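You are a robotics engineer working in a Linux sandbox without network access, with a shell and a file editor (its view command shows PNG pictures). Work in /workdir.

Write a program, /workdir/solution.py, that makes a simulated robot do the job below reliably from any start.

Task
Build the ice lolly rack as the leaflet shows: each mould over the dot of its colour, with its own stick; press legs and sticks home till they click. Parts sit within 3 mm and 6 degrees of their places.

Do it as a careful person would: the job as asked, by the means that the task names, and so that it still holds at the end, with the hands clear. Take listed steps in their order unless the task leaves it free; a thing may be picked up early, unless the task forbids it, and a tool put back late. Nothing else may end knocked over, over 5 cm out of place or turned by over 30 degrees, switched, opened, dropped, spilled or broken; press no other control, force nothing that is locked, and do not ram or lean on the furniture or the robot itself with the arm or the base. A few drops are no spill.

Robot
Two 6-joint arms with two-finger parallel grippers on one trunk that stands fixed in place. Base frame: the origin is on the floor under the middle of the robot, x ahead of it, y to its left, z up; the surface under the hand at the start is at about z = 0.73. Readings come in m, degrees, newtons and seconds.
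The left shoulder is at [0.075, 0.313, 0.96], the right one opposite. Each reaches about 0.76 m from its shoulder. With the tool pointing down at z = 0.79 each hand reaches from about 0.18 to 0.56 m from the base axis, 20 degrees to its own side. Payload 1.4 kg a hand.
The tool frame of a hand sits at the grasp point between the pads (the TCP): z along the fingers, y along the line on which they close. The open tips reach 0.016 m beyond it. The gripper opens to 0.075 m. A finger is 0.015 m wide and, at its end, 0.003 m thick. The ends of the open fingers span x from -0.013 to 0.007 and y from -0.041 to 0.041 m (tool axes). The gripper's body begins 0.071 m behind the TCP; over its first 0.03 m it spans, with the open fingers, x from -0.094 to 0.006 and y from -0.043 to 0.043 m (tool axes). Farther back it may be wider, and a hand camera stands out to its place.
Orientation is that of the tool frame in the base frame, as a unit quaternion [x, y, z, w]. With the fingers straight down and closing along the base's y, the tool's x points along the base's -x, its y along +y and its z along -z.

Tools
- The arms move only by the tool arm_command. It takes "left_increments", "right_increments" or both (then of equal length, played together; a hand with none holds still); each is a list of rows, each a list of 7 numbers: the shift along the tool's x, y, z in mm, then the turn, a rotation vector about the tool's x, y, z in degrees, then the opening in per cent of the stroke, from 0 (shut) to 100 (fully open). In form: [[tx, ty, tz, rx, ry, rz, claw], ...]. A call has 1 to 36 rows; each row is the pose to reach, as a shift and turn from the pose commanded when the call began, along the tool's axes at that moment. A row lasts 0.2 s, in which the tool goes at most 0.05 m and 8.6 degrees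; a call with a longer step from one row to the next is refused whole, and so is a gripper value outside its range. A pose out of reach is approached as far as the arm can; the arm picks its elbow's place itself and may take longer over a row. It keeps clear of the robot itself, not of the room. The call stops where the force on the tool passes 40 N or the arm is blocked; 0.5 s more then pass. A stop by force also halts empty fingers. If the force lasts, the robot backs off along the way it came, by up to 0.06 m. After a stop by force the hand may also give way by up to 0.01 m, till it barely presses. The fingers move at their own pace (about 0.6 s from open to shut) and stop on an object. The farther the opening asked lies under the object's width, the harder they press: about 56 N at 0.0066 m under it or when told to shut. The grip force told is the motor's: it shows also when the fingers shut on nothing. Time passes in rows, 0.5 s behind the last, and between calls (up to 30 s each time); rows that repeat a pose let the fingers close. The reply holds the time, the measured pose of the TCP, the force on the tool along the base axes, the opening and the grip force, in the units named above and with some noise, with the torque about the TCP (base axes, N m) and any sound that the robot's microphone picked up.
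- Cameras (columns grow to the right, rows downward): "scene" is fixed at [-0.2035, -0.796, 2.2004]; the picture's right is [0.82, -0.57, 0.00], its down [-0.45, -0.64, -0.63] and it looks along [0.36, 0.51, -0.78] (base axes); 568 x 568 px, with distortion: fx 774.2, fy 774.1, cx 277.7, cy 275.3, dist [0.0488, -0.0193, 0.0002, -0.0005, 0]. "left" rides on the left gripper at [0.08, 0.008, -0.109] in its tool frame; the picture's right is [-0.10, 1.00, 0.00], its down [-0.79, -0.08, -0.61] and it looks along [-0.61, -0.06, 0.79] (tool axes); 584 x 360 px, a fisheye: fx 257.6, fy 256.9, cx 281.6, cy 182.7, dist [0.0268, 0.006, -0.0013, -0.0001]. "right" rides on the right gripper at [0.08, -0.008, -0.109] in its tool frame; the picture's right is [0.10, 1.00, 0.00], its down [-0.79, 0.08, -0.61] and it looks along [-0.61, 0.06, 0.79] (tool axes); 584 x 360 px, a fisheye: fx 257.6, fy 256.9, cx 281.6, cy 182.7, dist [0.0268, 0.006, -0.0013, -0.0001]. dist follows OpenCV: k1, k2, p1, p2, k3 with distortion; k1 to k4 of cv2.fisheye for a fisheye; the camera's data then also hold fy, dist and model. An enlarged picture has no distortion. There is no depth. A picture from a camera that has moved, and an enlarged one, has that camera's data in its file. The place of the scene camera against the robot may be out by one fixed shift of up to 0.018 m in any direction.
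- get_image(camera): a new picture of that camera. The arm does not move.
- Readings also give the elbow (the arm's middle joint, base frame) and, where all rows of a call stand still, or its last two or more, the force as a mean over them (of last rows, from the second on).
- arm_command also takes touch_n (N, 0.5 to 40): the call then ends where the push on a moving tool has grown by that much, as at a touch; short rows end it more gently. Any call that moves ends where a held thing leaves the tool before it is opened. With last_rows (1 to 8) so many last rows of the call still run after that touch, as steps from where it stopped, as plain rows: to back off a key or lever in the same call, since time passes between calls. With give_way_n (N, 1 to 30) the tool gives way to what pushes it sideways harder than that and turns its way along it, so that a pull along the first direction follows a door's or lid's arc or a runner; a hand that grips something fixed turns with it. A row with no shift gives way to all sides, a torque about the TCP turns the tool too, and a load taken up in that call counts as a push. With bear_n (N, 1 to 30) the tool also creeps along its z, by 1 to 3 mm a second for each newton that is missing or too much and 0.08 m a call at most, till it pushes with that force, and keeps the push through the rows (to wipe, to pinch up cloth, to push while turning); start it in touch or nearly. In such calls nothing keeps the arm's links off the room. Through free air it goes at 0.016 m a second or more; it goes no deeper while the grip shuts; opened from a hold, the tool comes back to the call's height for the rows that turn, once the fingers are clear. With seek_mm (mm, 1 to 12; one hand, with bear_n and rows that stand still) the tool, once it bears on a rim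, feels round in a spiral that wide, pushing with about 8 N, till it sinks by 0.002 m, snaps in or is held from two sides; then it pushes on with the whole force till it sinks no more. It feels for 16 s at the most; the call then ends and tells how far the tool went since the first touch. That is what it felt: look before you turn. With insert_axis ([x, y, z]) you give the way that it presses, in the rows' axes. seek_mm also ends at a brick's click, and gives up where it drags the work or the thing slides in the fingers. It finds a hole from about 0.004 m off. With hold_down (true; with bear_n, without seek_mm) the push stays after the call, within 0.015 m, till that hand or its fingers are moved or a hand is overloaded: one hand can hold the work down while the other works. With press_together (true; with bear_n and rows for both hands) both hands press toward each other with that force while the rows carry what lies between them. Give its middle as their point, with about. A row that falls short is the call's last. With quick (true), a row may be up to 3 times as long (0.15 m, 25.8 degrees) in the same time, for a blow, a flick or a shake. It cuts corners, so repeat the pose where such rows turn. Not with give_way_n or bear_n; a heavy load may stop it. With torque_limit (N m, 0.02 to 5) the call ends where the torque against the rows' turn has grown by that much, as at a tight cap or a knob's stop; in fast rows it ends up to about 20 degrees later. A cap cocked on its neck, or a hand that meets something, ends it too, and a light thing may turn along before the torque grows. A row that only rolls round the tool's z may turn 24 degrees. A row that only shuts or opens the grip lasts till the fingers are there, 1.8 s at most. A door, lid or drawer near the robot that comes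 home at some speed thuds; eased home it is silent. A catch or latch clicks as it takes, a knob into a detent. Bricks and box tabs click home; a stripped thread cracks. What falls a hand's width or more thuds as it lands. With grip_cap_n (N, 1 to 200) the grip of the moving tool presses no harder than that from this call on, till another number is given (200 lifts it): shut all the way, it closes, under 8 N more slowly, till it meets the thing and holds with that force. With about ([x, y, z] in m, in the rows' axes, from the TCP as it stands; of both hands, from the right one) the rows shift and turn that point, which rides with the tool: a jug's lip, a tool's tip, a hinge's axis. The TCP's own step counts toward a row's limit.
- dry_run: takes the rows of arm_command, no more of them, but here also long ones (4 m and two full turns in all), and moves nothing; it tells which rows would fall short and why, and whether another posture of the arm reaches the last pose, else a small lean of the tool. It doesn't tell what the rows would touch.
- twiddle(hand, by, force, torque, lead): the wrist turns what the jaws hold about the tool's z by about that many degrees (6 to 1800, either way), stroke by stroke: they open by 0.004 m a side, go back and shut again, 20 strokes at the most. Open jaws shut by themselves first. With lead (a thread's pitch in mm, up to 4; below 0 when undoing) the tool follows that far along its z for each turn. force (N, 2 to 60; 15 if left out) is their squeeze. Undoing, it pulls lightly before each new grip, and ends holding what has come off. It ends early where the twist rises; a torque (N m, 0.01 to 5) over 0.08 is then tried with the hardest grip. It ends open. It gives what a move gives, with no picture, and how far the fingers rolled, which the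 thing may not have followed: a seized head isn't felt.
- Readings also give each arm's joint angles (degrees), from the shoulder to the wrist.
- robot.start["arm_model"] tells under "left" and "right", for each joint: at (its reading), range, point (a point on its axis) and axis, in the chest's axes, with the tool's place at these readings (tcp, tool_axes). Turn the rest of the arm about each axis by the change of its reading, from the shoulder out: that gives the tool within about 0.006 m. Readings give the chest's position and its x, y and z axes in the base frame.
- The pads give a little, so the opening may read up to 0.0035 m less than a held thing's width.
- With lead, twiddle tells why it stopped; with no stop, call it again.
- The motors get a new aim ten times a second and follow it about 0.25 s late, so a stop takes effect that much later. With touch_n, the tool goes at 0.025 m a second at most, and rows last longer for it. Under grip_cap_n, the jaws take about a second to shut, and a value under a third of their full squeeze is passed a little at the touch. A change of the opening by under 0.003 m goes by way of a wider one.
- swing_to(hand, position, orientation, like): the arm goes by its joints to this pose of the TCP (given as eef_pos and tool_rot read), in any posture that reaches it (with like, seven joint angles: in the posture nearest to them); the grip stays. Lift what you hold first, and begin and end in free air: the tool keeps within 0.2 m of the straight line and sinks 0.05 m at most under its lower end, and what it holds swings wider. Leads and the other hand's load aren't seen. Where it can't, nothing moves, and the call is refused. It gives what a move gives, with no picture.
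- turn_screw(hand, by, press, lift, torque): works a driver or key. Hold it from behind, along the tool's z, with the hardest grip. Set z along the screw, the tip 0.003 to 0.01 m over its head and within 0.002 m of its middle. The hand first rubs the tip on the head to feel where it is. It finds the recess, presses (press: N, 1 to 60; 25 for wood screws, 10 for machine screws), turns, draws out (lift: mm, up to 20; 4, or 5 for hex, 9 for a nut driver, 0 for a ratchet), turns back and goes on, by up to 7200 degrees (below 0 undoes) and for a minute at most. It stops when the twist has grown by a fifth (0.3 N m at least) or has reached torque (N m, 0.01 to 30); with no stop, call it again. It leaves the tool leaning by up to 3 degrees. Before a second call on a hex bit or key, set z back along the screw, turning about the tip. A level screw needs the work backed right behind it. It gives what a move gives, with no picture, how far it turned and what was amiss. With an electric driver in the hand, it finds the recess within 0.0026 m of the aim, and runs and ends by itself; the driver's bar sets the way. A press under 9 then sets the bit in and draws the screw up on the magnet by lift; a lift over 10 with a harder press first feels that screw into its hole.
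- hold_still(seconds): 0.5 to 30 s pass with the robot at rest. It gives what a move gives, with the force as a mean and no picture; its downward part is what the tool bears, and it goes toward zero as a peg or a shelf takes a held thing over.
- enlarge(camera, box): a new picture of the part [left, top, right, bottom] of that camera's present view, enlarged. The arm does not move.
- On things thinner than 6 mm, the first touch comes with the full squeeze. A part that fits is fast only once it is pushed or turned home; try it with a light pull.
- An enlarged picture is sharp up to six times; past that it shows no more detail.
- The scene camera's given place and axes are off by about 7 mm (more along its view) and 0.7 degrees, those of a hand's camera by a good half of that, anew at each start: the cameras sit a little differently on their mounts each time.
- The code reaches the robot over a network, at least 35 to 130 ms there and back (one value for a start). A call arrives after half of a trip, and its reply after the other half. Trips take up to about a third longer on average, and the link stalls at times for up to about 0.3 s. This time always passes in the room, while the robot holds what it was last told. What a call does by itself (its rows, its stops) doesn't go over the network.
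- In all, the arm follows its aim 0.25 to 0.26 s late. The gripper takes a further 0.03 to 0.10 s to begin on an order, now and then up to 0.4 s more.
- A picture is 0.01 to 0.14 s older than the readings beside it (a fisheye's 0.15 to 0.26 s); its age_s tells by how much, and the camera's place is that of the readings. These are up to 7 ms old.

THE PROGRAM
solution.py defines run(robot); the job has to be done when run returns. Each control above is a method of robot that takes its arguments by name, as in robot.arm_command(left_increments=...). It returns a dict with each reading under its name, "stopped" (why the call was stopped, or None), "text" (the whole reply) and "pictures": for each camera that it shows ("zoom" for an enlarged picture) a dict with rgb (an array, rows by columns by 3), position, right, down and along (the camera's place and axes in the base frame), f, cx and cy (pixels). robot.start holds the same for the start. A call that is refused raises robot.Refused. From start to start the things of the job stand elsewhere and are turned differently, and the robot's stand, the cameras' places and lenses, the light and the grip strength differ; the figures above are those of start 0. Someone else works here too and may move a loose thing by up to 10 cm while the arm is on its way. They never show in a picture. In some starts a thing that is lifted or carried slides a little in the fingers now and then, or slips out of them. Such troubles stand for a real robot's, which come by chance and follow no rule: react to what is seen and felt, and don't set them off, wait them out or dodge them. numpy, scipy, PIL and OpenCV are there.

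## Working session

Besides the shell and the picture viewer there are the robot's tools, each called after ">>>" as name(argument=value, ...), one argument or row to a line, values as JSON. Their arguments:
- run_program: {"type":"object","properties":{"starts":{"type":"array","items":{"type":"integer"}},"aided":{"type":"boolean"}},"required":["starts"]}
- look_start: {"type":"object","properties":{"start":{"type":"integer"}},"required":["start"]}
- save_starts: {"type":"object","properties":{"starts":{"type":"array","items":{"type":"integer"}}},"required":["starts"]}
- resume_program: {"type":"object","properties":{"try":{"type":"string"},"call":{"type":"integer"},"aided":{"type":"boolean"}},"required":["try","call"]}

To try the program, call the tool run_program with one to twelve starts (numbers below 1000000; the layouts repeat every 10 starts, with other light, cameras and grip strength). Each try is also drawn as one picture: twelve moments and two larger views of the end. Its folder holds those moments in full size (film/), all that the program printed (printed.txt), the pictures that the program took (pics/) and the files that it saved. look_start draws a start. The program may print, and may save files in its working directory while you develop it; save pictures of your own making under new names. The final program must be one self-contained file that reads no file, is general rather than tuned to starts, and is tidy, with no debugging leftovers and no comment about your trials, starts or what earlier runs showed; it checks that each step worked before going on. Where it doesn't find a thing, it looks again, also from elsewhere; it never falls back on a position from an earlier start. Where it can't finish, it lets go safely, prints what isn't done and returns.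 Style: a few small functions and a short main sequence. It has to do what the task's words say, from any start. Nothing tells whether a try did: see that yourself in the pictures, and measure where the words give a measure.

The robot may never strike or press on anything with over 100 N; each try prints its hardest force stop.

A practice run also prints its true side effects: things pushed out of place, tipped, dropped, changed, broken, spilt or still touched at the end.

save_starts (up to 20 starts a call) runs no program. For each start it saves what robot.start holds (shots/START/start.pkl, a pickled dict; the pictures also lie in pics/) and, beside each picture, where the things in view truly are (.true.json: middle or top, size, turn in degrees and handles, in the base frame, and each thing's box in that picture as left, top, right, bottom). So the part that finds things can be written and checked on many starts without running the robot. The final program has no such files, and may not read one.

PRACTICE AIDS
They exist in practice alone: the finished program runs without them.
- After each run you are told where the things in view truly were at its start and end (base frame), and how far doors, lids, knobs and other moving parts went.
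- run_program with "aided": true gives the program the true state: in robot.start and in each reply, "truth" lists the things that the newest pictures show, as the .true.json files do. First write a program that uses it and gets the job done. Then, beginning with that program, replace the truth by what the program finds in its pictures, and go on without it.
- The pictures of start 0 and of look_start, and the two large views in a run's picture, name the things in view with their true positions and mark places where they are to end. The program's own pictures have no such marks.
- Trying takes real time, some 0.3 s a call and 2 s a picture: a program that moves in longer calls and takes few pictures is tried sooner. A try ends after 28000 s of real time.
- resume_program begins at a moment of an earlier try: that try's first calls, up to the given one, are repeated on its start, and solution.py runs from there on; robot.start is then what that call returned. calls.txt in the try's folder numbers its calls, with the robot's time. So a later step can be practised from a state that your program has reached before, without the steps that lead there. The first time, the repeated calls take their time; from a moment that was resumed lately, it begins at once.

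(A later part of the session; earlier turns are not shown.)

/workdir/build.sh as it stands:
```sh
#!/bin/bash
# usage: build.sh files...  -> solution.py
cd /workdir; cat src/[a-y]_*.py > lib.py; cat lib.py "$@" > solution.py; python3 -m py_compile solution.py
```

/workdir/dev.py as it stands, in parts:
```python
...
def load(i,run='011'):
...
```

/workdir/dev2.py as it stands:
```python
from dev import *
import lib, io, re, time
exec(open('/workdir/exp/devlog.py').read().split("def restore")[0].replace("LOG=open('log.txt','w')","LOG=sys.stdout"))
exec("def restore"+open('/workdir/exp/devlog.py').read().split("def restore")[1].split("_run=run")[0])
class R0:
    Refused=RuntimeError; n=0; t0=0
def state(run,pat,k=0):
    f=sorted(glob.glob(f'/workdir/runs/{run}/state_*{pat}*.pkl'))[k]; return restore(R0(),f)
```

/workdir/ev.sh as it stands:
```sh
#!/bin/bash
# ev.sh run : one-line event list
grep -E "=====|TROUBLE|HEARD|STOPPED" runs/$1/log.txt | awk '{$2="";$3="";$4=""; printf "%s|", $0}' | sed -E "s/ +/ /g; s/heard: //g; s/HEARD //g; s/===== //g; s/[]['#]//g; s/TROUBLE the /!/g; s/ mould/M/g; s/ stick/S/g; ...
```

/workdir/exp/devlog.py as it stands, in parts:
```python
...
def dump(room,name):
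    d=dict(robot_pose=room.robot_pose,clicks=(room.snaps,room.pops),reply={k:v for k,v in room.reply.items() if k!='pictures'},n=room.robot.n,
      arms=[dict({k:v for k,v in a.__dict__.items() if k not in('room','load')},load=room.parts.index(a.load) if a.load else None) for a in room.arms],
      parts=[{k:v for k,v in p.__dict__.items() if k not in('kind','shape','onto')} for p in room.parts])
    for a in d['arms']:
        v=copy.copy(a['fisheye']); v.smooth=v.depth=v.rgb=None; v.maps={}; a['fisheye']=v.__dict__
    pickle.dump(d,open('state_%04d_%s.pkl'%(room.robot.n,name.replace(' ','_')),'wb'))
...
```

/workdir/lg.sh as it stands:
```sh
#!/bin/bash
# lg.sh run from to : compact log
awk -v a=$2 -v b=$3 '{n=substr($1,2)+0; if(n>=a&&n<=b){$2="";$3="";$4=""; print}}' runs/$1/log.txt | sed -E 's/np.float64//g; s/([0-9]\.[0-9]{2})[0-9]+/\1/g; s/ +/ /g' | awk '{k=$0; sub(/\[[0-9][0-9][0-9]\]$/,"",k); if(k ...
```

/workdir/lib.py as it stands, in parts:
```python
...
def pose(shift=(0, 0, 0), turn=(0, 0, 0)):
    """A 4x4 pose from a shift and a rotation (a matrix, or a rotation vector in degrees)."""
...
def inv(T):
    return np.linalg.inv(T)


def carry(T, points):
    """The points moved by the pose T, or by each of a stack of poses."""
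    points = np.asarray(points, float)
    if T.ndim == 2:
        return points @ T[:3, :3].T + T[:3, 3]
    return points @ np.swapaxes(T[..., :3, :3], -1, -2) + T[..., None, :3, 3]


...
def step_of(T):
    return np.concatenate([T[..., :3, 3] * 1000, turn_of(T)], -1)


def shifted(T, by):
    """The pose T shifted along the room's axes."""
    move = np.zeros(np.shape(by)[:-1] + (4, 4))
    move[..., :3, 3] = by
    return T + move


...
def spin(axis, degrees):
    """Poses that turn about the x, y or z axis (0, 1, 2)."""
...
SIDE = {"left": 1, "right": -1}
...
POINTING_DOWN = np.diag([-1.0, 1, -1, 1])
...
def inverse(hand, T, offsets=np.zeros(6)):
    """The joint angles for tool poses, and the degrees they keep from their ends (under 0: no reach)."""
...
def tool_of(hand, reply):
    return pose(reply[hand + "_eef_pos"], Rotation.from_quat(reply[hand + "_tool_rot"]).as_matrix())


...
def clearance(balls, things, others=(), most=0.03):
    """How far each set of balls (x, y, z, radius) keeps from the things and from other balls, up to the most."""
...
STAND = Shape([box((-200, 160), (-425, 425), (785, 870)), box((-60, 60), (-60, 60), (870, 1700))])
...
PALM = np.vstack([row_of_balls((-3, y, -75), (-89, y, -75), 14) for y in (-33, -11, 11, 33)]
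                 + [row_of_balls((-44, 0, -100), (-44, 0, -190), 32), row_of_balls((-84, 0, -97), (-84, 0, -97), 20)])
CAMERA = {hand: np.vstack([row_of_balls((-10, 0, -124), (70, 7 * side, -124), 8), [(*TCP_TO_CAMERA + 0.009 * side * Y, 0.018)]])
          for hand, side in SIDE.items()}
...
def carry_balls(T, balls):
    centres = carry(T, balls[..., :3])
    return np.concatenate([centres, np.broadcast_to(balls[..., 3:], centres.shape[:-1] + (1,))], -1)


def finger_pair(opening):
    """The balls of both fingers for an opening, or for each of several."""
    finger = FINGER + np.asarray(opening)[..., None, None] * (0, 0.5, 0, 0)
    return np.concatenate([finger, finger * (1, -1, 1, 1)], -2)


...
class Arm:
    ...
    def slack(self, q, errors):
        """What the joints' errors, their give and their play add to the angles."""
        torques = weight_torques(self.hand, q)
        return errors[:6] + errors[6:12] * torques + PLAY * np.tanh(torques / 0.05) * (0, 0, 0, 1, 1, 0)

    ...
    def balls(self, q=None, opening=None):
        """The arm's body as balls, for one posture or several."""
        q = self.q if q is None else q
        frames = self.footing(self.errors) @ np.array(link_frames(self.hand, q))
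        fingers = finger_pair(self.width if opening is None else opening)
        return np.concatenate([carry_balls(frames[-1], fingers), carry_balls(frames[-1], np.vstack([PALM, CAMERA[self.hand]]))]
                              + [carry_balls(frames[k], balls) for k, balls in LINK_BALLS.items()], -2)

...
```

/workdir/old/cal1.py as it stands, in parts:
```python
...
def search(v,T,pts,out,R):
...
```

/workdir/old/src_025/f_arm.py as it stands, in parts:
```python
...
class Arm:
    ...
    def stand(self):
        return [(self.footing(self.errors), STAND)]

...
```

>>> run_program(
  starts=[99,98,93,91,90,92,94,95,96,97],
  aided=false,
)

```text
start 99: the program ran to its end; ended at 847 s after 519 calls; force stops 0; side effects: none; picture: runs/026_start99/film.png
truly, at the start (base frame, m): drip pan middle [0.237, -0.392, 0.752], turned -90.0 degrees; rack plate middle [0.23, -0.06, 0.756], turned -90.0 degrees; lolly mould middle [0.401, 0.353, 0.781], turned 35.0 degrees; lolly mould middle [0.389, 0.191, 0.781], turned 46.0 degrees; lolly mould middle [0.502, 0.365, 0.782], turned 48.0 degrees; lolly mould middle [0.311, 0.131, 0.781], turned 169.0 degrees; lolly mould middle [0.526, 0.199, 0.77], turned -159.0 degrees; lolly mould middle [0.326, 0.354, 0.781], turned 147.0 degrees; rack leg middle [0.275, 0.275, 0.791], turned -90.0 degrees; rack leg middle [0.275, 0.195, 0.791], turned -90.0 degrees; lolly stick middle [0.445, 0.0, 0.758], turned 49.0 degrees; lolly stick middle [0.54, -0.41, 0.743], turned 150.0 degrees; lolly stick middle [0.451, -0.175, 0.758], turned 147.0 degrees; lolly stick middle [0.446, -0.383, 0.758], turned -9.0 degrees; lolly stick middle [0.302, -0.276, 0.758], turned -63.0 degrees; lolly stick middle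 [0.363, -0.449, 0.758], turned -33.0 degrees
truly, at the end (base frame, m): drip pan middle [0.354, -0.058, 0.758], turned 90.0 degrees; rack plate middle [0.23, -0.06, 0.756], turned -90.0 degrees; lolly mould middle [0.401, 0.353, 0.781], turned 35.0 degrees; lolly mould middle [0.39, 0.191, 0.781], turned 46.0 degrees; lolly mould middle [0.502, 0.365, 0.782], turned 48.0 degrees; lolly mould middle [0.311, 0.131, 0.781], turned 169.0 degrees; lolly mould middle [0.526, 0.199, 0.77], turned -159.0 degrees; lolly mould middle [0.326, 0.354, 0.781], turned 147.0 degrees; rack leg middle [0.355, 0.077, 0.796], turned 90.0 degrees; rack leg middle [0.354, -0.197, 0.796], turned -90.0 degrees; lolly stick middle [0.445, 0.0, 0.758], turned 49.0 degrees; lolly stick middle [0.54, -0.41, 0.743], turned 150.0 degrees; lolly stick middle [0.451, -0.175, 0.758], turned 147.0 degrees; lolly stick middle [0.446, -0.383, 0.758], turned -9.0 degrees; lolly stick middle [0.302, -0.276, 0.758], turned -63.0 degrees; lolly stick middle [0.363, -0.449, 0.758], turned -33.0 degrees
the right arm falls short.
the right arm falls short.
the right arm falls short.
the right arm falls short.
the right arm falls short.
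the right arm falls short.
the left arm falls short.
the right arm falls short.
the right arm falls short.
the right arm falls short.
the right arm falls short.
the left arm falls short.
the right arm falls short.
the right arm falls short.
the right arm falls short.
Not in place: plate, red mould, orange mould, yellow mould, green mould, blue mould, purple mould, red stick, orange stick, yellow stick, green stick, blue stick, purple stick.

start 98: the program ran to its end; ended at 2893 s after 1400 calls; force stops 0; side effects: none; picture: runs/026_start98/film.png
truly, at the start (base frame, m): drip pan middle [0.423, -0.466, 0.752], turned -70.0 degrees; rack plate middle [0.38, -0.06, 0.756], turned -90.0 degrees; lolly mould middle [0.68, 0.236, 0.77], turned -38.0 degrees; lolly mould middle [0.74, 0.398, 0.743], turned 14.0 degrees; lolly mould middle [0.38, 0.139, 0.781], turned -120.0 degrees; lolly mould middle [0.466, 0.336, 0.781], turned -112.0 degrees; lolly mould middle [0.532, 0.256, 0.781], turned 1.0 degrees; lolly mould middle [0.605, 0.326, 0.784], turned -146.0 degrees; rack leg middle [0.425, 0.275, 0.791], turned -90.0 degrees; rack leg middle [0.425, 0.195, 0.791], turned -90.0 degrees; lolly stick middle [0.591, -0.016, 0.758], turned 45.0 degrees; lolly stick middle [0.546, -0.539, 0.747], turned -66.0 degrees; lolly stick middle [0.348, -0.221, 0.759], turned 28.0 degrees; lolly stick middle [0.535, -0.389, 0.758], turned 168.0 degrees; lolly stick middle [0.624, -0.059, 0.758], turned -85.0 degrees; lolly stick middle [0.548, -0.473, 0.75], turned 90.0 degrees
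truly, at the end (base frame, m): drip pan middle [0.501, -0.06, 0.758], turned 91.0 degrees; rack plate middle [0.501, -0.061, 0.833], turned -89.0 degrees; lolly mould middle [0.5, 0.039, 0.812], turned -90.0 degrees; lolly mould middle [0.501, 0.0, 0.812], turned 91.0 degrees; lolly mould middle [0.501, -0.04, 0.812], turned -89.0 degrees; lolly mould middle [0.5, -0.079, 0.812], turned -89.0 degrees; lolly mould middle [0.501, -0.121, 0.812], turned 91.0 degrees; lolly mould middle [0.624, 0.336, 0.753], turned -179.0 degrees; rack leg middle [0.499, 0.077, 0.796], turned -89.0 degrees; rack leg middle [0.502, -0.197, 0.796], turned -89.0 degrees; lolly stick middle [0.5, 0.039, 0.842], turned 90.0 degrees; lolly stick middle [0.5, 0.0, 0.842], turned 90.0 degrees; lolly stick middle [0.5, -0.04, 0.842], turned -88.0 degrees; lolly stick middle [0.501, -0.079, 0.842], turned 90.0 degrees; lolly stick middle [0.501, -0.121, 0.842], turned -89.0 degrees; lolly stick middle [0.548, -0.473, 0.75], turned 91.0 degrees
neither hand can get at the orange mould.
the fingers have missed the purple mould.
neither hand can get at the orange mould.
neither hand can get at the purple mould.
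neither hand can get at the orange mould.
no finger reaches the spot to press on.
no finger reaches the spot to press on.
no finger reaches the spot to press on.
no finger reaches the spot to press on.
no finger reaches the spot to press on.
no finger reaches the spot to press on.
no finger reaches the spot to press on.
no finger reaches the spot to press on.
no finger reaches the spot to press on.
no finger reaches the spot to press on.
no finger reaches the spot to press on.
no finger reaches the spot to press on.
no finger reaches the spot to press on.
Not in place: purple mould, purple stick.

start 93: the program ran to its end; ended at 2099 s after 1191 calls; force stops 0; side effects: none; picture: runs/026_start93/film.png
truly, at the start (base frame, m): drip pan middle [0.305, -0.334, 0.752], turned 85.0 degrees; rack plate middle [0.33, 0.04, 0.756], turned -90.0 degrees; lolly mould middle [0.614, 0.493, 0.775], turned -7.0 degrees; lolly mould middle [0.503, 0.413, 0.754], turned -96.0 degrees; lolly mould middle [0.599, 0.299, 0.782], turned 13.0 degrees; lolly mould middle [0.393, 0.435, 0.781], turned -53.0 degrees; lolly mould middle [0.55, 0.019, 0.781], turned -70.0 degrees; lolly mould middle [0.46, 0.329, 0.781], turned 137.0 degrees; rack leg middle [0.375, 0.375, 0.791], turned -90.0 degrees; rack leg middle [0.375, 0.295, 0.791], turned -90.0 degrees; lolly stick middle [0.483, -0.285, 0.758], turned -167.0 degrees; lolly stick middle [0.398, -0.144, 0.758], turned -156.0 degrees; lolly stick middle [0.471, -0.437, 0.756], turned -172.0 degrees; lolly stick middle [0.536, -0.089, 0.758], turned 50.0 degrees; lolly stick middle [0.468, -0.169, 0.758], turned -161.0 degrees; lolly stick middle [0.477, -0.358, 0.758], turned 35.0 degrees
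truly, at the end (base frame, m): drip pan middle [0.454, 0.04, 0.758], turned 90.0 degrees; rack plate middle [0.455, 0.039, 0.833], turned -90.0 degrees; lolly mould middle [0.456, 0.14, 0.812], turned -91.0 degrees; lolly mould middle [0.456, 0.098, 0.812], turned 90.0 degrees; lolly mould middle [0.456, 0.059, 0.812], turned -90.0 degrees; lolly mould middle [0.455, 0.019, 0.812], turned -90.0 degrees; lolly mould middle [0.455, -0.021, 0.812], turned -90.0 degrees; lolly mould middle [0.455, -0.062, 0.812], turned 90.0 degrees; rack leg middle [0.455, 0.177, 0.796], turned 90.0 degrees; rack leg middle [0.456, -0.097, 0.796], turned 90.0 degrees; lolly stick middle [0.456, 0.14, 0.842], turned -89.0 degrees; lolly stick middle [0.455, 0.098, 0.842], turned -91.0 degrees; lolly stick middle [0.456, 0.059, 0.842], turned 93.0 degrees; lolly stick middle [0.455, 0.019, 0.842], turned -91.0 degrees; lolly stick middle [0.454, -0.021, 0.842], turned 90.0 degrees; lolly stick middle [0.455, -0.062, 0.843], turned 91.0 degrees
neither hand can get at the orange mould.
the fingers have missed the orange mould.
All parts are in place.

start 91: the program ran to its end; ended at 2554 s after 1468 calls; force stops 0; side effects: none; picture: runs/026_start91/film.png
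truly, at the start (base frame, m): drip pan middle [0.404, -0.433, 0.752], turned -110.0 degrees; rack plate middle [0.38, -0.06, 0.756], turned -90.0 degrees; lolly mould middle [0.337, 0.254, 0.781], turned -26.0 degrees; lolly mould middle [0.521, 0.132, 0.781], turned -67.0 degrees; lolly mould middle [0.701, 0.274, 0.77], turned -3.0 degrees; lolly mould middle [0.392, 0.361, 0.781], turned -41.0 degrees; lolly mould middle [0.714, 0.323, 0.743], turned -33.0 degrees; lolly mould middle [0.537, 0.35, 0.781], turned 156.0 degrees; rack leg middle [0.425, 0.275, 0.791], turned -90.0 degrees; rack leg middle [0.425, 0.195, 0.791], turned -90.0 degrees; lolly stick middle [0.615, -0.033, 0.758], turned 176.0 degrees; lolly stick middle [0.683, -0.466, 0.742], turned -172.0 degrees; lolly stick middle [0.603, -0.118, 0.758], turned -98.0 degrees; lolly stick middle [0.473, -0.253, 0.758], turned -164.0 degrees; lolly stick middle [0.678, -0.656, 0.747], turned 146.0 degrees; lolly stick middle [0.568, -0.255, 0.758], turned 158.0 degrees
truly, at the end (base frame, m): drip pan middle [0.506, -0.056, 0.758], turned 90.0 degrees; rack plate middle [0.507, -0.057, 0.833], turned -90.0 degrees; lolly mould middle [0.506, 0.043, 0.812], turned -90.0 degrees; lolly mould middle [0.508, 0.002, 0.812], turned -90.0 degrees; lolly mould middle [0.506, -0.037, 0.812], turned -90.0 degrees; lolly mould middle [0.507, -0.076, 0.812], turned -90.0 degrees; lolly mould middle [0.507, -0.115, 0.812], turned -90.0 degrees; lolly mould middle [0.507, -0.156, 0.812], turned 89.0 degrees; rack leg middle [0.507, 0.08, 0.796], turned -90.0 degrees; rack leg middle [0.508, -0.194, 0.796], turned -89.0 degrees; lolly stick middle [0.505, 0.043, 0.842], turned 90.0 degrees; lolly stick middle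 [0.509, 0.002, 0.842], turned -89.0 degrees; lolly stick middle [0.506, -0.037, 0.842], turned 90.0 degrees; lolly stick middle [0.507, -0.076, 0.842], turned 89.0 degrees; lolly stick middle [0.507, -0.115, 0.842], turned 90.0 degrees; lolly stick middle [0.506, -0.156, 0.842], turned 89.0 degrees
neither hand can get at the blue mould.
no finger reaches the spot to press on.
neither hand can get at the orange stick.
the fingers have missed the blue stick.
no finger reaches the spot to press on.
no finger reaches the spot to press on.
no finger reaches the spot to press on.
no finger reaches the spot to press on.
the fingers have missed the orange stick.
the fingers have missed the orange stick.
neither hand can get at the orange stick.
All parts are in place.

start 90: the program ran to its end; ended at 1911 s after 1123 calls; force stops 0; side effects: none; picture: runs/026_start90/film.png
truly, at the start (base frame, m): drip pan middle [0.37, -0.21, 0.752], turned -90.0 degrees; rack plate middle [0.33, 0.09, 0.756], turned -90.0 degrees; lolly mould middle [0.63, 0.425, 0.77], turned 12.0 degrees; lolly mould middle [0.45, 0.513, 0.781], turned 88.0 degrees; lolly mould middle [0.443, 0.341, 0.781], turned -97.0 degrees; lolly mould middle [0.49, 0.411, 0.781], turned -44.0 degrees; lolly mould middle [0.563, 0.191, 0.781], turned 98.0 degrees; lolly mould middle [0.502, 0.282, 0.781], turned 176.0 degrees; rack leg middle [0.375, 0.425, 0.791], turned -90.0 degrees; rack leg middle [0.375, 0.345, 0.791], turned -90.0 degrees; lolly stick middle [0.471, -0.215, 0.758], turned 30.0 degrees; lolly stick middle [0.652, -0.138, 0.745], turned 97.0 degrees; lolly stick middle [0.458, -0.323, 0.753], turned 142.0 degrees; lolly stick middle [0.441, -0.285,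 0.754], turned 48.0 degrees; lolly stick middle [0.577, -0.026, 0.758], turned -159.0 degrees; lolly stick middle [0.284, -0.15, 0.76], turned 26.0 degrees
truly, at the end (base frame, m): drip pan middle [0.454, 0.09, 0.758], turned -90.0 degrees; rack plate middle [0.455, 0.089, 0.833], turned -90.0 degrees; lolly mould middle [0.454, 0.19, 0.812], turned -91.0 degrees; lolly mould middle [0.454, 0.149, 0.812], turned 89.0 degrees; lolly mould middle [0.454, 0.108, 0.812], turned -90.0 degrees; lolly mould middle [0.455, 0.069, 0.812], turned -90.0 degrees; lolly mould middle [0.455, 0.029, 0.812], turned 90.0 degrees; lolly mould middle [0.456, -0.01, 0.812], turned 90.0 degrees; rack leg middle [0.455, 0.227, 0.796], turned 90.0 degrees; rack leg middle [0.455, -0.047, 0.796], turned -90.0 degrees; lolly stick middle [0.454, 0.19, 0.842], turned 90.0 degrees; lolly stick middle [0.455, 0.149, 0.842], turned 89.0 degrees; lolly stick middle [0.455, 0.108, 0.842], turned -91.0 degrees; lolly stick middle [0.456, 0.069, 0.842], turned 90.0 degrees; lolly stick middle [0.456, 0.029, 0.842], turned -91.0 degrees; lolly stick middle [0.457, -0.01, 0.842], turned 91.0 degrees
neither hand can get at the orange stick.
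the left arm finds no free way.
All parts are in place.

start 92: the program ran to its end; ended at 2197 s after 1253 calls; force stops 0; side effects: none; picture: runs/026_start92/film.png
truly, at the start (base frame, m): drip pan middle [0.394, -0.444, 0.752], turned 100.0 degrees; rack plate middle [0.33, -0.06, 0.756], turned -90.0 degrees; lolly mould middle [0.482, 0.267, 0.781], turned 18.0 degrees; lolly mould middle [0.299, 0.149, 0.781], turned -180.0 degrees; lolly mould middle [0.633, 0.218, 0.77], turned 75.0 degrees; lolly mould middle [0.549, 0.04, 0.781], turned -29.0 degrees; lolly mould middle [0.473, 0.336, 0.781], turned 179.0 degrees; lolly mould middle [0.366, 0.351, 0.781], turned 161.0 degrees; rack leg middle [0.375, 0.275, 0.791], turned -90.0 degrees; rack leg middle [0.375, 0.195, 0.791], turned -90.0 degrees; lolly stick middle [0.482, -0.427, 0.758], turned -54.0 degrees; lolly stick middle [0.477, -0.259, 0.758], turned 18.0 degrees; lolly stick middle [0.606, -0.489, 0.747], turned 108.0 degrees; lolly stick middle [0.647, -0.316, 0.746], turned -85.0 degrees; lolly stick middle [0.369, -0.206, 0.758], turned 139.0 degrees; lolly stick middle [0.602, -0.411, 0.76], turned -175.0 degrees
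truly, at the end (base frame, m): drip pan middle [0.456, -0.062, 0.758], turned 90.0 degrees; rack plate middle [0.455, -0.06, 0.833], turned -90.0 degrees; lolly mould middle [0.457, 0.039, 0.812], turned 89.0 degrees; lolly mould middle [0.456, -0.001, 0.812], turned 89.0 degrees; lolly mould middle [0.455, -0.04, 0.812], turned 89.0 degrees; lolly mould middle [0.456, -0.08, 0.812], turned -91.0 degrees; lolly mould middle [0.456, -0.12, 0.812], turned -91.0 degrees; lolly mould middle [0.454, -0.162, 0.812], turned 90.0 degrees; rack leg middle [0.456, 0.076, 0.796], turned -90.0 degrees; rack leg middle [0.455, -0.198, 0.796], turned -90.0 degrees; lolly stick middle [0.456, 0.039, 0.842], turned -91.0 degrees; lolly stick middle [0.456, -0.002, 0.843], turned 89.0 degrees; lolly stick middle [0.454, -0.04, 0.842], turned -90.0 degrees; lolly stick middle [0.456, -0.08, 0.842], turned 89.0 degrees; lolly stick middle [0.456, -0.12, 0.842], turned -90.0 degrees; lolly stick middle [0.453, -0.162, 0.842], turned 89.0 degrees
All parts are in place.

start 94: the program ran to its end; ended at 2079 s after 1256 calls; force stops 0; side effects: none; picture: runs/026_start94/film.png
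truly, at the start (base frame, m): drip pan middle [0.42, -0.31, 0.752], turned -90.0 degrees; rack plate middle [0.38, -0.01, 0.756], turned -90.0 degrees; lolly mould middle [0.7, 0.415, 0.77], turned 130.0 degrees; lolly mould middle [0.5, 0.441, 0.776], turned 4.0 degrees; lolly mould middle [0.692, 0.266, 0.77], turned 143.0 degrees; lolly mould middle [0.411, 0.413, 0.781], turned 69.0 degrees; lolly mould middle [0.558, 0.4, 0.782], turned 22.0 degrees; lolly mould middle [0.597, 0.006, 0.781], turned -141.0 degrees; rack leg middle [0.425, 0.325, 0.791], turned -90.0 degrees; rack leg middle [0.425, 0.245, 0.791], turned -90.0 degrees; lolly stick middle [0.499, -0.332, 0.758], turned 146.0 degrees; lolly stick middle [0.601, -0.063, 0.758], turned -154.0 degrees; lolly stick middle [0.516, -0.233, 0.758], turned -18.0 degrees; lolly stick middle [0.684, -0.417, 0.747], turned 94.0 degrees; lolly stick middle [0.594, -0.124, 0.758], turned -151.0 degrees; lolly stick middle [0.521, -0.405, 0.758], turned -150.0 degrees
truly, at the end (base frame, m): drip pan middle [0.503, -0.012, 0.758], turned 90.0 degrees; rack plate middle [0.505, -0.011, 0.833], turned -90.0 degrees; lolly mould middle [0.505, 0.09, 0.812], turned 90.0 degrees; lolly mould middle [0.504, 0.049, 0.812], turned -90.0 degrees; lolly mould middle [0.506, 0.008, 0.812], turned 90.0 degrees; lolly mould middle [0.505, -0.032, 0.812], turned 90.0 degrees; lolly mould middle [0.504, -0.072, 0.812], turned 90.0 degrees; lolly mould middle [0.504, -0.111, 0.812], turned -91.0 degrees; rack leg middle [0.505, 0.127, 0.796], turned -90.0 degrees; rack leg middle [0.504, -0.147, 0.796], turned -90.0 degrees; lolly stick middle [0.505, 0.09, 0.842], turned 89.0 degrees; lolly stick middle [0.504, 0.049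, 0.842], turned 90.0 degrees; lolly stick middle [0.505, 0.008, 0.843], turned 89.0 degrees; lolly stick middle [0.504, -0.032, 0.842], turned -90.0 degrees; lolly stick middle [0.503, -0.072, 0.843], turned -91.0 degrees; lolly stick middle [0.503, -0.111, 0.842], turned -91.0 degrees
All parts are in place.

start 95: the program ran to its end; ended at 2106 s after 1190 calls; force stops 0; side effects: none; picture: runs/026_start95/film.png
truly, at the start (base frame, m): drip pan middle [0.461, -0.433, 0.752], turned -85.0 degrees; rack plate middle [0.33, -0.01, 0.756], turned -90.0 degrees; lolly mould middle [0.46, 0.188, 0.781], turned -69.0 degrees; lolly mould middle [0.358, 0.29, 0.781], turned -91.0 degrees; lolly mould middle [0.449, 0.315, 0.781], turned -54.0 degrees; lolly mould middle [0.425, 0.438, 0.777], turned -152.0 degrees; lolly mould middle [0.645, 0.298, 0.77], turned 58.0 degrees; lolly mould middle [0.495, 0.384, 0.781], turned 16.0 degrees; rack leg middle [0.375, 0.325, 0.791], turned -90.0 degrees; rack leg middle [0.375, 0.245, 0.791], turned -90.0 degrees; lolly stick middle [0.294, -0.236, 0.758], turned -90.0 degrees; lolly stick middle [0.401, -0.188, 0.758], turned -78.0 degrees; lolly stick middle [0.634, -0.294, 0.742], turned -178.0 degrees; lolly stick middle [0.594, -0.36, 0.758], turned 5.0 degrees; lolly stick middle [0.379, -0.254, 0.758], turned 158.0 degrees; lolly stick middle [0.542, -0.013, 0.753], turned 180.0 degrees
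truly, at the end (base frame, m): drip pan middle [0.454, -0.011, 0.758], turned 89.0 degrees; rack plate middle [0.454, -0.01, 0.833], turned -90.0 degrees; lolly mould middle [0.454, 0.091, 0.812], turned -90.0 degrees; lolly mould middle [0.454, 0.051, 0.812], turned -90.0 degrees; lolly mould middle [0.453, 0.011, 0.812], turned -91.0 degrees; lolly mould middle [0.453, -0.029, 0.812], turned 90.0 degrees; lolly mould middle [0.454, -0.069, 0.812], turned 90.0 degrees; lolly mould middle [0.454, -0.109, 0.812], turned 90.0 degrees; rack leg middle [0.454, -0.147, 0.796], turned 90.0 degrees; rack leg middle [0.454, 0.127, 0.796], turned -90.0 degrees; lolly stick middle [0.453, 0.091, 0.842], turned -91.0 degrees; lolly stick middle [0.454, 0.051, 0.842], turned 88.0 degrees; lolly stick middle [0.452, 0.011, 0.842], turned 88.0 degrees; lolly stick middle [0.454, -0.029, 0.842], turned -91.0 degrees; lolly stick middle [0.454, -0.069, 0.842], turned -89.0 degrees; lolly stick middle [0.453, -0.109, 0.842], turned 89.0 degrees
the purple stick has left the hand.
All parts are in place.

start 96: the program ran to its end; ended at 2082 s after 1213 calls; force stops 0; side effects: none; picture: runs/026_start96/film.png
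truly, at the start (base frame, m): drip pan middle [0.32, -0.31, 0.752], turned -90.0 degrees; rack plate middle [0.28, -0.01, 0.756], turned -90.0 degrees; lolly mould middle [0.475, 0.437, 0.77], turned -88.0 degrees; lolly mould middle [0.285, 0.406, 0.781], turned 61.0 degrees; lolly mould middle [0.41, 0.242, 0.781], turned -37.0 degrees; lolly mould middle [0.589, 0.425, 0.77], turned 67.0 degrees; lolly mould middle [0.609, 0.239, 0.743], turned 174.0 degrees; lolly mould middle [0.513, -0.031, 0.781], turned -105.0 degrees; rack leg middle [0.325, 0.325, 0.791], turned -90.0 degrees; rack leg middle [0.325, 0.245, 0.791], turned -90.0 degrees; lolly stick middle [0.481, -0.507, 0.747], turned -124.0 degrees; lolly stick middle [0.441, -0.287, 0.758], turned 99.0 degrees; lolly stick middle [0.252, -0.359, 0.758], turned 96.0 degrees; lolly stick middle [0.545, -0.374, 0.758], turned -28.0 degrees; lolly stick middle [0.417, -0.206, 0.757], turned -129.0 degrees; lolly stick middle [0.433, -0.368, 0.758], turned 29.0 degrees
truly, at the end (base frame, m): drip pan middle [0.405, -0.011, 0.758], turned 91.0 degrees; rack plate middle [0.406, -0.01, 0.833], turned -90.0 degrees; lolly mould middle [0.406, 0.09, 0.812], turned -90.0 degrees; lolly mould middle [0.405, 0.05, 0.812], turned 90.0 degrees; lolly mould middle [0.407, 0.009, 0.812], turned -90.0 degrees; lolly mould middle [0.406, -0.031, 0.812], turned 90.0 degrees; lolly mould middle [0.405, -0.071, 0.812], turned -90.0 degrees; lolly mould middle [0.406, -0.11, 0.812], turned -90.0 degrees; rack leg middle [0.405, 0.126, 0.796], turned -90.0 degrees; rack leg middle [0.405, -0.148, 0.796], turned -90.0 degrees; lolly stick middle [0.406, 0.09, 0.842], turned -90.0 degrees; lolly stick middle [0.406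, 0.05, 0.842], turned -90.0 degrees; lolly stick middle [0.406, 0.009, 0.842], turned 90.0 degrees; lolly stick middle [0.406, -0.031, 0.842], turned 90.0 degrees; lolly stick middle [0.406, -0.071, 0.842], turned -92.0 degrees; lolly stick middle [0.406, -0.11, 0.842], turned 91.0 degrees
All parts are in place.

start 97: the program ran to its end; ended at 1901 s after 1108 calls; force stops 0; side effects: none; picture: runs/026_start97/film.png
truly, at the start (base frame, m): drip pan middle [0.376, -0.415, 0.752], turned 85.0 degrees; rack plate middle [0.28, -0.01, 0.756], turned -90.0 degrees; lolly mould middle [0.299, 0.206, 0.781], turned 94.0 degrees; lolly mould middle [0.584, 0.318, 0.77], turned 89.0 degrees; lolly mould middle [0.525, -0.129, 0.781], turned 139.0 degrees; lolly mould middle [0.25, 0.317, 0.781], turned 132.0 degrees; lolly mould middle [0.392, 0.39, 0.781], turned 38.0 degrees; lolly mould middle [0.511, 0.014, 0.781], turned 26.0 degrees; rack leg middle [0.325, 0.325, 0.791], turned -90.0 degrees; rack leg middle [0.325, 0.245, 0.791], turned -90.0 degrees; lolly stick middle [0.556, -0.507, 0.747], turned 50.0 degrees; lolly stick middle [0.297, -0.284, 0.758], turned 174.0 degrees; lolly stick middle [0.25, -0.364, 0.758], turned 92.0 degrees; lolly stick middle [0.399, -0.247, 0.758], turned -141.0 degrees; lolly stick middle [0.459, -0.265, 0.758], turned 59.0 degrees; lolly stick middle [0.569, -0.394, 0.752], turned 179.0 degrees
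truly, at the end (base frame, m): drip pan middle [0.404, -0.011, 0.758], turned 90.0 degrees; rack plate middle [0.405, -0.011, 0.833], turned -90.0 degrees; lolly mould middle [0.405, 0.089, 0.812], turned 89.0 degrees; lolly mould middle [0.405, 0.049, 0.812], turned 91.0 degrees; lolly mould middle [0.405, 0.008, 0.812], turned 89.0 degrees; lolly mould middle [0.404, -0.03, 0.812], turned 89.0 degrees; lolly mould middle [0.404, -0.072, 0.812], turned 89.0 degrees; lolly mould middle [0.403, -0.111, 0.812], turned 90.0 degrees; rack leg middle [0.405, 0.127, 0.796], turned -90.0 degrees; rack leg middle [0.405, -0.147, 0.796], turned -90.0 degrees; lolly stick middle [0.405, 0.089, 0.843], turned 89.0 degrees; lolly stick middle [0.405, 0.049, 0.843], turned 89.0 degrees; lolly stick middle [0.406, 0.008, 0.842], turned -91.0 degrees; lolly stick middle [0.404, -0.03, 0.843], turned -90.0 degrees; lolly stick middle [0.403, -0.072, 0.842], turned 89.0 degrees; lolly stick middle [0.403, -0.111, 0.842], turned 89.0 degrees
All parts are in place.
```

```bash
cd /workdir; ./lg.sh 026_start99 290 420 140 | grep -v "inspect\|pre-grasp\|=====" | head -40; grep -n -B2 -A3 "out of reach" runs/026_start99/replies.txt | cut -c1-420 | head -24
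```

```text
#290 HEARD ['heard: snap']
#290 press 3 [ 1.2 -1.3 0.7] h0.7 [-0.6 -0.6 -0.2] [0.6, 1.4, 1.3] m0
#291 relaxed [ 0.8 -2. 1. ] h1.0 [-0.8 -0.9 -0.5] [1.8, 0.3, -1.1] m0
#300 onto 0.94 [ 0.53 -0.62 0.13 0.04 0. -0.25] [0.21 3.09 1.71 2.62] [027]
#300 sits leg 0.90 [ 0.35 -0.8 -1.44 -0.15 -0.04 -0.23] 1.45 [029]
#309 try right 0.51 [ 1. 0. -2.89 -4.97 179.88 -1.67 2.62]
#314 STOPPED right None 0.06
#314 TROUBLE the right arm falls short
#321 try right 0.50 [ 1. 0. -2.27 -5.19 178.79 -0.91 1.32]
#327 STOPPED right None 0.06
#327 TROUBLE the right arm falls short
#334 try right 0.49 [ 1. 0. -1.26 -2.86 180.85 -3.47 0.89]
#340 STOPPED right None 0.06
#340 TROUBLE the right arm falls short
#347 try right 0.51 [ 1. 0. -0.74 -2.79 180.97 -1.56 -3.36]
#354 STOPPED right None 0.06
#354 TROUBLE the right arm falls short
#363 try right 0.52 [ 1. 0. -0.92 -5.12 183.46 -0.68 0.31]
#368 STOPPED right None 0.06
#368 TROUBLE the right arm falls short
#375 try right 0.49 [ 1. 0. -1.45 -2.97 182.52 -3.3 -1.2 ]
#381 STOPPED right None 0.06
#381 TROUBLE the right arm falls short
#388 try left 0.51 [ 1. 1. 0.79 -3.95 193.92 2.31 3.53]
#397 STOPPED left None 0.06
#397 TROUBLE the left arm falls short
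#408 try right 0.54 [ 1. 0. -0.94 -2.98 173.68 -0.48 -1.08]
#413 STOPPED right None 0.06
#413 TROUBLE the right arm falls short
5396-right_joint angles: [59.5, 23.5, 0.0, 116.7, 37.2, 88.5, -24.0]
5397-right_elbow: [0.1248, -0.1919, 1.2014]
5398:right hand out of reach, approached as far as the arm can: row 5 (row 5: the arm would meet the robot's body; short by 0.009 m and 0.0 degrees)
5399-right joints allow a turn about the tool's z of: [150.0, 0.0]
5400-chest position: [0.0, -0.0, 0.96]
5401-chest axes: [[1.0, 0.0, 0.0], [0.0, 1.0, 0.0], [0.0, 0.0, 1.0]]
--
5620-right_joint angles: [59.6, 22.2, 0.0, 118.3, 35.9, 88.5, -24.9]
5621-right_elbow: [0.1216, -0.1964, 1.2071]
5622:right hand out of reach, approached as far as the arm can: row 4 (row 4: the arm would meet the robot's body; short by 0.008 m and 0.0 degrees)
5623-right joints allow a turn about the tool's z of: [150.0, 0.0]
5624-chest position: [0.0, -0.0, 0.96]
5625-chest axes: [[1.0, 0.0, 0.0], [0.0, 1.0, 0.0], [0.0, 0.0, 1.0]]
--
5844-right_joint angles: [59.3, 25.9, 0.0, 114.9, 38.5, 87.4, -25.9]
5845-right_elbow: [0.1289, -0.1829, 1.1967]
5846:right hand out of reach, approached as far as the arm can: row 1 (row 1: the arm would meet the robot's body; short by 0.006 m and 0.0 degrees)
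5847-right joints allow a turn about the tool's z of: [150.0, 0.0]
5848-chest position: [0.0, -0.0, 0.96]
5849-chest axes: [[1.0, 0.0, 0.0], [0.0, 1.0, 0.0], [0.0, 0.0, 1.0]]
--
6089-right_joint angles: [60.5, 24.9, 0.0, 116.5, 36.8, 89.1, -29.0]
6090-right_elbow: [0.1252, -0.1855, 1.1978]
6091:right hand out of reach, approached as far as the arm can: row 1 (row 1: the arm would meet the robot's body; short by 0.006 m and 0.0 degrees)
```

```bash
cd /workdir; ./ev.sh 026_start98 | cut -c1-1500; grep -n "===== purple mould" runs/026_start98/log.txt | head -4
```

```text
145 pan|184 leg|223 +|234 leg|269 +|279 plate|326 --|334 +|335 -|361 +|362 -|378 +|396 +|399 redM|435 orangeM|445 TROUBLE neither hand can get at the orangeM|445 yellowM|487 greenM|538 blueM|591 purpleM|618 !fingers have missed the purpleM|628 orangeM 1|652 TROUBLE neither hand can get at the orangeM|656 purpleM 1|674 TROUBLE neither hand can get at the purpleM|674 orangeM 2|698 TROUBLE neither hand can get at the orangeM|700 purpleM 2|717 TROUBLE no finger reaches the spot to press on|717 orangeM 3|805 purpleM 3|824 TROUBLE no finger reaches the spot to press on|824 purpleM 4|830 TROUBLE no finger reaches the spot to press on|830 purpleM 5|845 TROUBLE no finger reaches the spot to press on|845 purpleM 6|862 TROUBLE no finger reaches the spot to press on|862 purpleM 7|868 TROUBLE no finger reaches the spot to press on|868 purpleM 8|874 TROUBLE no finger reaches the spot to press on|874 purpleM 9|880 TROUBLE no finger reaches the spot to press on|880 purpleM 10|886 TROUBLE no finger reaches the spot to press on|886 purpleM 11|892 TROUBLE no finger reaches the spot to press on|892 purpleM 12|907 TROUBLE no finger reaches the spot to press on|907 purpleM 13|913 TROUBLE no finger reaches the spot to press on|913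 redS|987 -+|989 -|998 orangeS|1044 +|1047 -|1050 +|1052 +|1062 yellowS|1119 -|1121 +|1122 -|1123 ++|1124 --|1125 +|1130 -|1134 +++|1143 greenS|1202 --|1205 +|1208 -|1209 +|1210 -|1212 +|1213 +-|1216 +|1223 blueS|1293 -|1300 +|1301 +|1302 -|1349 +|1365 +|1368 purpleM 14|13

220:#591 t1020 r1791 c126 ===== purple mould 0 
232:#656 t1161 r1991 c160 ===== purple mould 1 
262:#700 t1286 r2198 c221 ===== purple mould 2 
296:#805 t1493 r2527 c261 ===== purple mould 3 
```

```bash
cd /workdir; cat > exp/e11.py <<'E'


import pickle, re
def note(*a,**k): pass
def run(robot):
    out=[]
    for hand in SIDE:
        A=tool_of(hand,robot.start); s=SIDE[hand]
        for name,y,z,yaw,tilt,roll,claw in [('sq',.06,.765,90,0,0,90),('sq shut',.06,.765,90,0,0,10),('sq far',.25,.765,90,0,0,90),('roll8',.06,.765,90,0,8,90),('roll-8',.06,.765,90,0,-8,90),
                                     ('tilt30',.06,.765,90,30,0,90),('tilt-30',.06,.765,90,-30,0,90),('high',.06,.82,90,0,0,90),('along y',.2,.765,0,0,0,50),('low',.06,.73,90,0,0,90)]:
            R=spin(2,-s*yaw)@POINTING_DOWN@spin(1,tilt)@spin(0,roll)
            P=np.array([pose((x,y*s,z))@R for x in np.r_[.33,.3,np.arange(.28,.19,-.003)]])
            rows=[[round(float(v),3) for v in (*r,claw)] for r in step_of(inv(A)@P)]
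            try: t=robot.dry_run(**{hand+'_increments':rows})['text']
            except robot.Refused as e: t='REFUSED '+str(e)
            out.append((hand,name,P,claw,t))
    pickle.dump(out,open('dry.pkl','wb'))
E
./build.sh exp/e11.py
```

```text
(no output)
```

>>> run_program(
  starts=[9,4],
  aided=true,
)

```text
start 9: the program ran to its end; ended at 1 s after 20 calls; force stops 0; side effects: none; picture: runs/027_start9/film.png
truly, at the start (base frame, m): drip pan middle [0.237, -0.392, 0.752], turned -90.0 degrees; rack plate middle [0.23, -0.06, 0.756], turned -90.0 degrees; lolly mould middle [0.401, 0.353, 0.781], turned 35.0 degrees; lolly mould middle [0.389, 0.191, 0.781], turned 46.0 degrees; lolly mould middle [0.502, 0.365, 0.782], turned 48.0 degrees; lolly mould middle [0.311, 0.131, 0.781], turned 169.0 degrees; lolly mould middle [0.526, 0.199, 0.77], turned -159.0 degrees; lolly mould middle [0.326, 0.354, 0.781], turned 147.0 degrees; rack leg middle [0.275, 0.275, 0.791], turned -90.0 degrees; rack leg middle [0.275, 0.195, 0.791], turned -90.0 degrees; lolly stick middle [0.445, 0.0, 0.758], turned 49.0 degrees; lolly stick middle [0.54, -0.41, 0.743], turned 150.0 degrees; lolly stick middle [0.451, -0.175, 0.758], turned 147.0 degrees; lolly stick middle [0.446, -0.383, 0.758], turned -9.0 degrees; lolly stick middle [0.302, -0.276, 0.758], turned -63.0 degrees; lolly stick middle [0.363, -0.449, 0.758], turned -33.0 degrees
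truly, at the end (base frame, m): drip pan middle [0.237, -0.392, 0.752], turned -90.0 degrees; rack plate middle [0.23, -0.06, 0.756], turned -90.0 degrees; lolly mould middle [0.401, 0.353, 0.781], turned 35.0 degrees; lolly mould middle [0.389, 0.191, 0.781], turned 46.0 degrees; lolly mould middle [0.502, 0.365, 0.782], turned 48.0 degrees; lolly mould middle [0.311, 0.131, 0.781], turned 169.0 degrees; lolly mould middle [0.526, 0.199, 0.77], turned -159.0 degrees; lolly mould middle [0.326, 0.354, 0.781], turned 147.0 degrees; rack leg middle [0.275, 0.275, 0.791], turned -90.0 degrees; rack leg middle [0.275, 0.195, 0.791], turned -90.0 degrees; lolly stick middle [0.445, 0.0, 0.758], turned 49.0 degrees; lolly stick middle [0.54, -0.41, 0.743], turned 150.0 degrees; lolly stick middle [0.451, -0.175, 0.758], turned 147.0 degrees; lolly stick middle [0.446, -0.383, 0.758], turned -9.0 degrees; lolly stick middle [0.302, -0.276, 0.758], turned -63.0 degrees; lolly stick middle [0.363, -0.449, 0.758], turned -33.0 degrees

start 4: the program ran to its end; ended at 1 s after 20 calls; force stops 0; side effects: none; picture: runs/027_start4/film.png
truly, at the start (base frame, m): drip pan middle [0.42, -0.31, 0.752], turned -90.0 degrees; rack plate middle [0.38, -0.01, 0.756], turned -90.0 degrees; lolly mould middle [0.7, 0.415, 0.77], turned 130.0 degrees; lolly mould middle [0.5, 0.441, 0.776], turned 4.0 degrees; lolly mould middle [0.692, 0.266, 0.77], turned 143.0 degrees; lolly mould middle [0.411, 0.413, 0.781], turned 69.0 degrees; lolly mould middle [0.558, 0.4, 0.782], turned 22.0 degrees; lolly mould middle [0.597, 0.006, 0.781], turned -141.0 degrees; rack leg middle [0.425, 0.325, 0.791], turned -90.0 degrees; rack leg middle [0.425, 0.245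, 0.791], turned -90.0 degrees; lolly stick middle [0.499, -0.332, 0.758], turned 146.0 degrees; lolly stick middle [0.601, -0.063, 0.758], turned -154.0 degrees; lolly stick middle [0.516, -0.233, 0.758], turned -18.0 degrees; lolly stick middle [0.684, -0.417, 0.747], turned 94.0 degrees; lolly stick middle [0.594, -0.124, 0.758], turned -151.0 degrees; lolly stick middle [0.521, -0.405, 0.758], turned -150.0 degrees
truly, at the end (base frame, m): drip pan middle [0.42, -0.31, 0.752], turned -90.0 degrees; rack plate middle [0.38, -0.01, 0.756], turned -90.0 degrees; lolly mould middle [0.7, 0.415, 0.77], turned 130.0 degrees; lolly mould middle [0.5, 0.441, 0.776], turned 4.0 degrees; lolly mould middle [0.692, 0.266, 0.77], turned 143.0 degrees; lolly mould middle [0.411, 0.413, 0.781], turned 69.0 degrees; lolly mould middle [0.558, 0.4, 0.782], turned 22.0 degrees; lolly mould middle [0.597, 0.006, 0.781], turned -141.0 degrees; rack leg middle [0.425, 0.325, 0.791], turned -90.0 degrees; rack leg middle [0.425, 0.245, 0.791], turned -90.0 degrees; lolly stick middle [0.499, -0.332, 0.758], turned 146.0 degrees; lolly stick middle [0.601, -0.063, 0.758], turned -154.0 degrees; lolly stick middle [0.516, -0.233, 0.758], turned -18.0 degrees; lolly stick middle [0.684, -0.417, 0.747], turned 94.0 degrees; lolly stick middle [0.594, -0.124, 0.758], turned -151.0 degrees; lolly stick middle [0.521, -0.405, 0.758], turned -150.0 degrees
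```

```bash
cd /workdir; python3 - <<'E'
import pickle
for r in (9,):
    d=pickle.load(open(f'runs/027_start{r}/dry.pkl','rb'))
    print(d[0][4][:1500]); print('....'); print(d[10][4][:900]); print(d[18][4][:900])
E
```

```text
left hand would fall short: row 22, 23, 24, 25, 26, 27, 28, 29, 30, 31, 32, 33 (row 22: the arm would meet the robot's body; short by 0.004 m and 0.0 degrees; no clear posture reaches the last pose from here)
....
right hand would fall short: row 1, 2, 3, 4, 5, 6, 7, 8, 9, 10, 11, 12, 13, 14, 15, 16, 17, 18, 19, 20, 21, 22, 23, 24, 25, 26, 27, 28, 29, 30, 31, 32, 33 (row 1: the arm would meet the other arm; short by 0.059 m and 21.0 degrees; no clear posture reaches the last pose from here)
every row is in reach
```

```bash
cd /workdir; cat > t73.py <<'E'
from dev2 import *
for r,run in ((9,'026_start99'),(4,'026_start94')):
    room=state(run,'surveyed'); S=room.stand[0][0]
    for hand,name,P,claw,t in pickle.load(open(f'runs/027_start{r}/dry.pkl','rb')):
        m=re.search(r'\(row (\d+): (.*?); short by ([\d.]+)',t)
        if not m: print(r,hand,name,t[:60]); continue
        k=int(m[1])-1; T=P[k]; arm=room.arms[hand=='right']
        if 'body' not in m[2]: print(r,hand,name,m[2]); continue
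        T=shifted(T,float(m[3])*X)
        q=inverse(hand,T)[0]; op=claw/100*.075
        b_read=np.vstack([carry_balls(T,finger_pair(op)),carry_balls(T,np.vstack([PALM,CAMERA[hand]]))])
        d=np.array([clearance(x[None,None],[(pose(),STAND)],most=.1)[0] for x in b_read])
        true=clearance(arm.balls(q+arm.slack(q,arm.errors),op)[None],room.stand,most=.1)[0]
        print(r,hand,name,'row',k,'x %.0f'%(T[0,3]*1e3),'short',m[3],'read clear %.0f'%(d.min()*1e3),(carry(inv(T),b_read[d.argmin(),:3])*1e3).round(0),'true clear %.0f'%(true*1e3),'footing %.0f'%(1e3*clearance(arm.balls(q,op)[None],room.stand,most=.1)[0]))
E
OMP_NUM_THREADS=1 python3 t73.py
```

```text
9 left sq row 21 x 227 short 0.004 read clear 8 [ -6. -46. -52.] true clear 16 footing 26
9 left sq shut row 21 x 227 short 0.004 read clear 20 [ -3. -33. -75.] true clear 28 footing 37
9 left sq far row 21 x 227 short 0.004 read clear 8 [ -5. -46. -52.] true clear 11 footing 23
9 left roll8 row 24 x 218 short 0.004 read clear 7 [ -6. -46. -52.] true clear 15 footing 24
9 left roll-8 row 18 x 235 short 0.003 read clear 9 [ -6. -46. -52.] true clear 17 footing 27
9 left tilt30 row 21 x 227 short 0.004 read clear 8 [ -6. -46. -52.] true clear 18 footing 26
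9 left tilt-30 row 21 x 227 short 0.004 read clear 8 [ -6. -46. -52.] true clear 14 footing 25
9 left high row 24 x 219 short 0.005 read clear 0 [ -6. -46. -52.] true clear 7 footing 16
9 left along y every row is in reach
9 left low row 21 x 227 short 0.004 read clear 8 [ -6. -46. -52.] true clear 16 footing 27
9 right sq the arm would meet the other arm
9 right sq shut the arm would meet the other arm
9 right sq far row 21 x 227 short 0.004 read clear 8 [ -5.  46. -52.] true clear 9 footing 24
9 right roll8 the arm would meet the other arm
9 right roll-8 the arm would meet the other arm
9 right tilt30 the arm would meet the other arm
9 right tilt-30 row 21 x 227 short 0.004 read clear 8 [ -6.  46. -52.] true clear 12 footing 23
9 right high the arm would meet the other arm
9 right along y every row is in reach
9 right low the arm would meet the other arm
4 left sq row 21 x 227 short 0.004 read clear 8 [ -6. -46. -52.] true clear 9 footing 9
4 left sq shut row 21 x 227 short 0.004 read clear 20 [ -3. -33. -75.] true clear 20 footing 20
4 left sq far row 21 x 227 short 0.004 read clear 8 [ -5. -46. -52.] true clear 8 footing 9
4 left roll8 row 24 x 219 short 0.005 read clear 8 [ -6. -46. -52.] true clear 9 footing 8
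4 left roll-8 row 18 x 236 short 0.004 read clear 10 [ -6. -46. -52.] true clear 11 footing 11
4 left tilt30 the arm would meet the other arm
4 left tilt-30 row 21 x 227 short 0.004 read clear 8 [ -6. -46. -52.] true clear 7 footing 8
4 left high the arm would meet the other arm
4 left along y every row is in reach
4 left low row 21 x 227 short 0.004 read clear 8 [ -6. -46. -52.] true clear 9 footing 10
4 right sq row 21 x 228 short 0.005 read clear 9 [ -6.  46. -52.] true clear 25 footing 37
4 right sq shut row 21 x 228 short 0.005 read clear 21 [ -3.  33. -75.] true clear 38 footing 49
4 right sq far row 21 x 227 short 0.004 read clear 8 [ -5.  46. -52.] true clear 17 footing 36
4 right roll8 row 18 x 236 short 0.004 read clear 10 [ -6.  46. -52.] true clear 26 footing 39
4 right roll-8 row 24 x 220 short 0.006 read clear 9 [ -6.  46. -52.] true clear 25 footing 37
4 right tilt30 row 21 x 227 short 0.004 read clear 8 [ -6.  46. -52.] true clear 27 footing 37
4 right tilt-30 row 21 x 228 short 0.005 read clear 9 [ -6.  46. -52.] true clear 22 footing 37
4 right high row 23 x 220 short 0.003 read clear 1 [ -6.  46. -52.] true clear 16 footing 28
4 right along y every row is in reach
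4 right low row 21 x 227 short 0.004 read clear 8 [ -6.  46. -52.] true clear 24 footing 37
```

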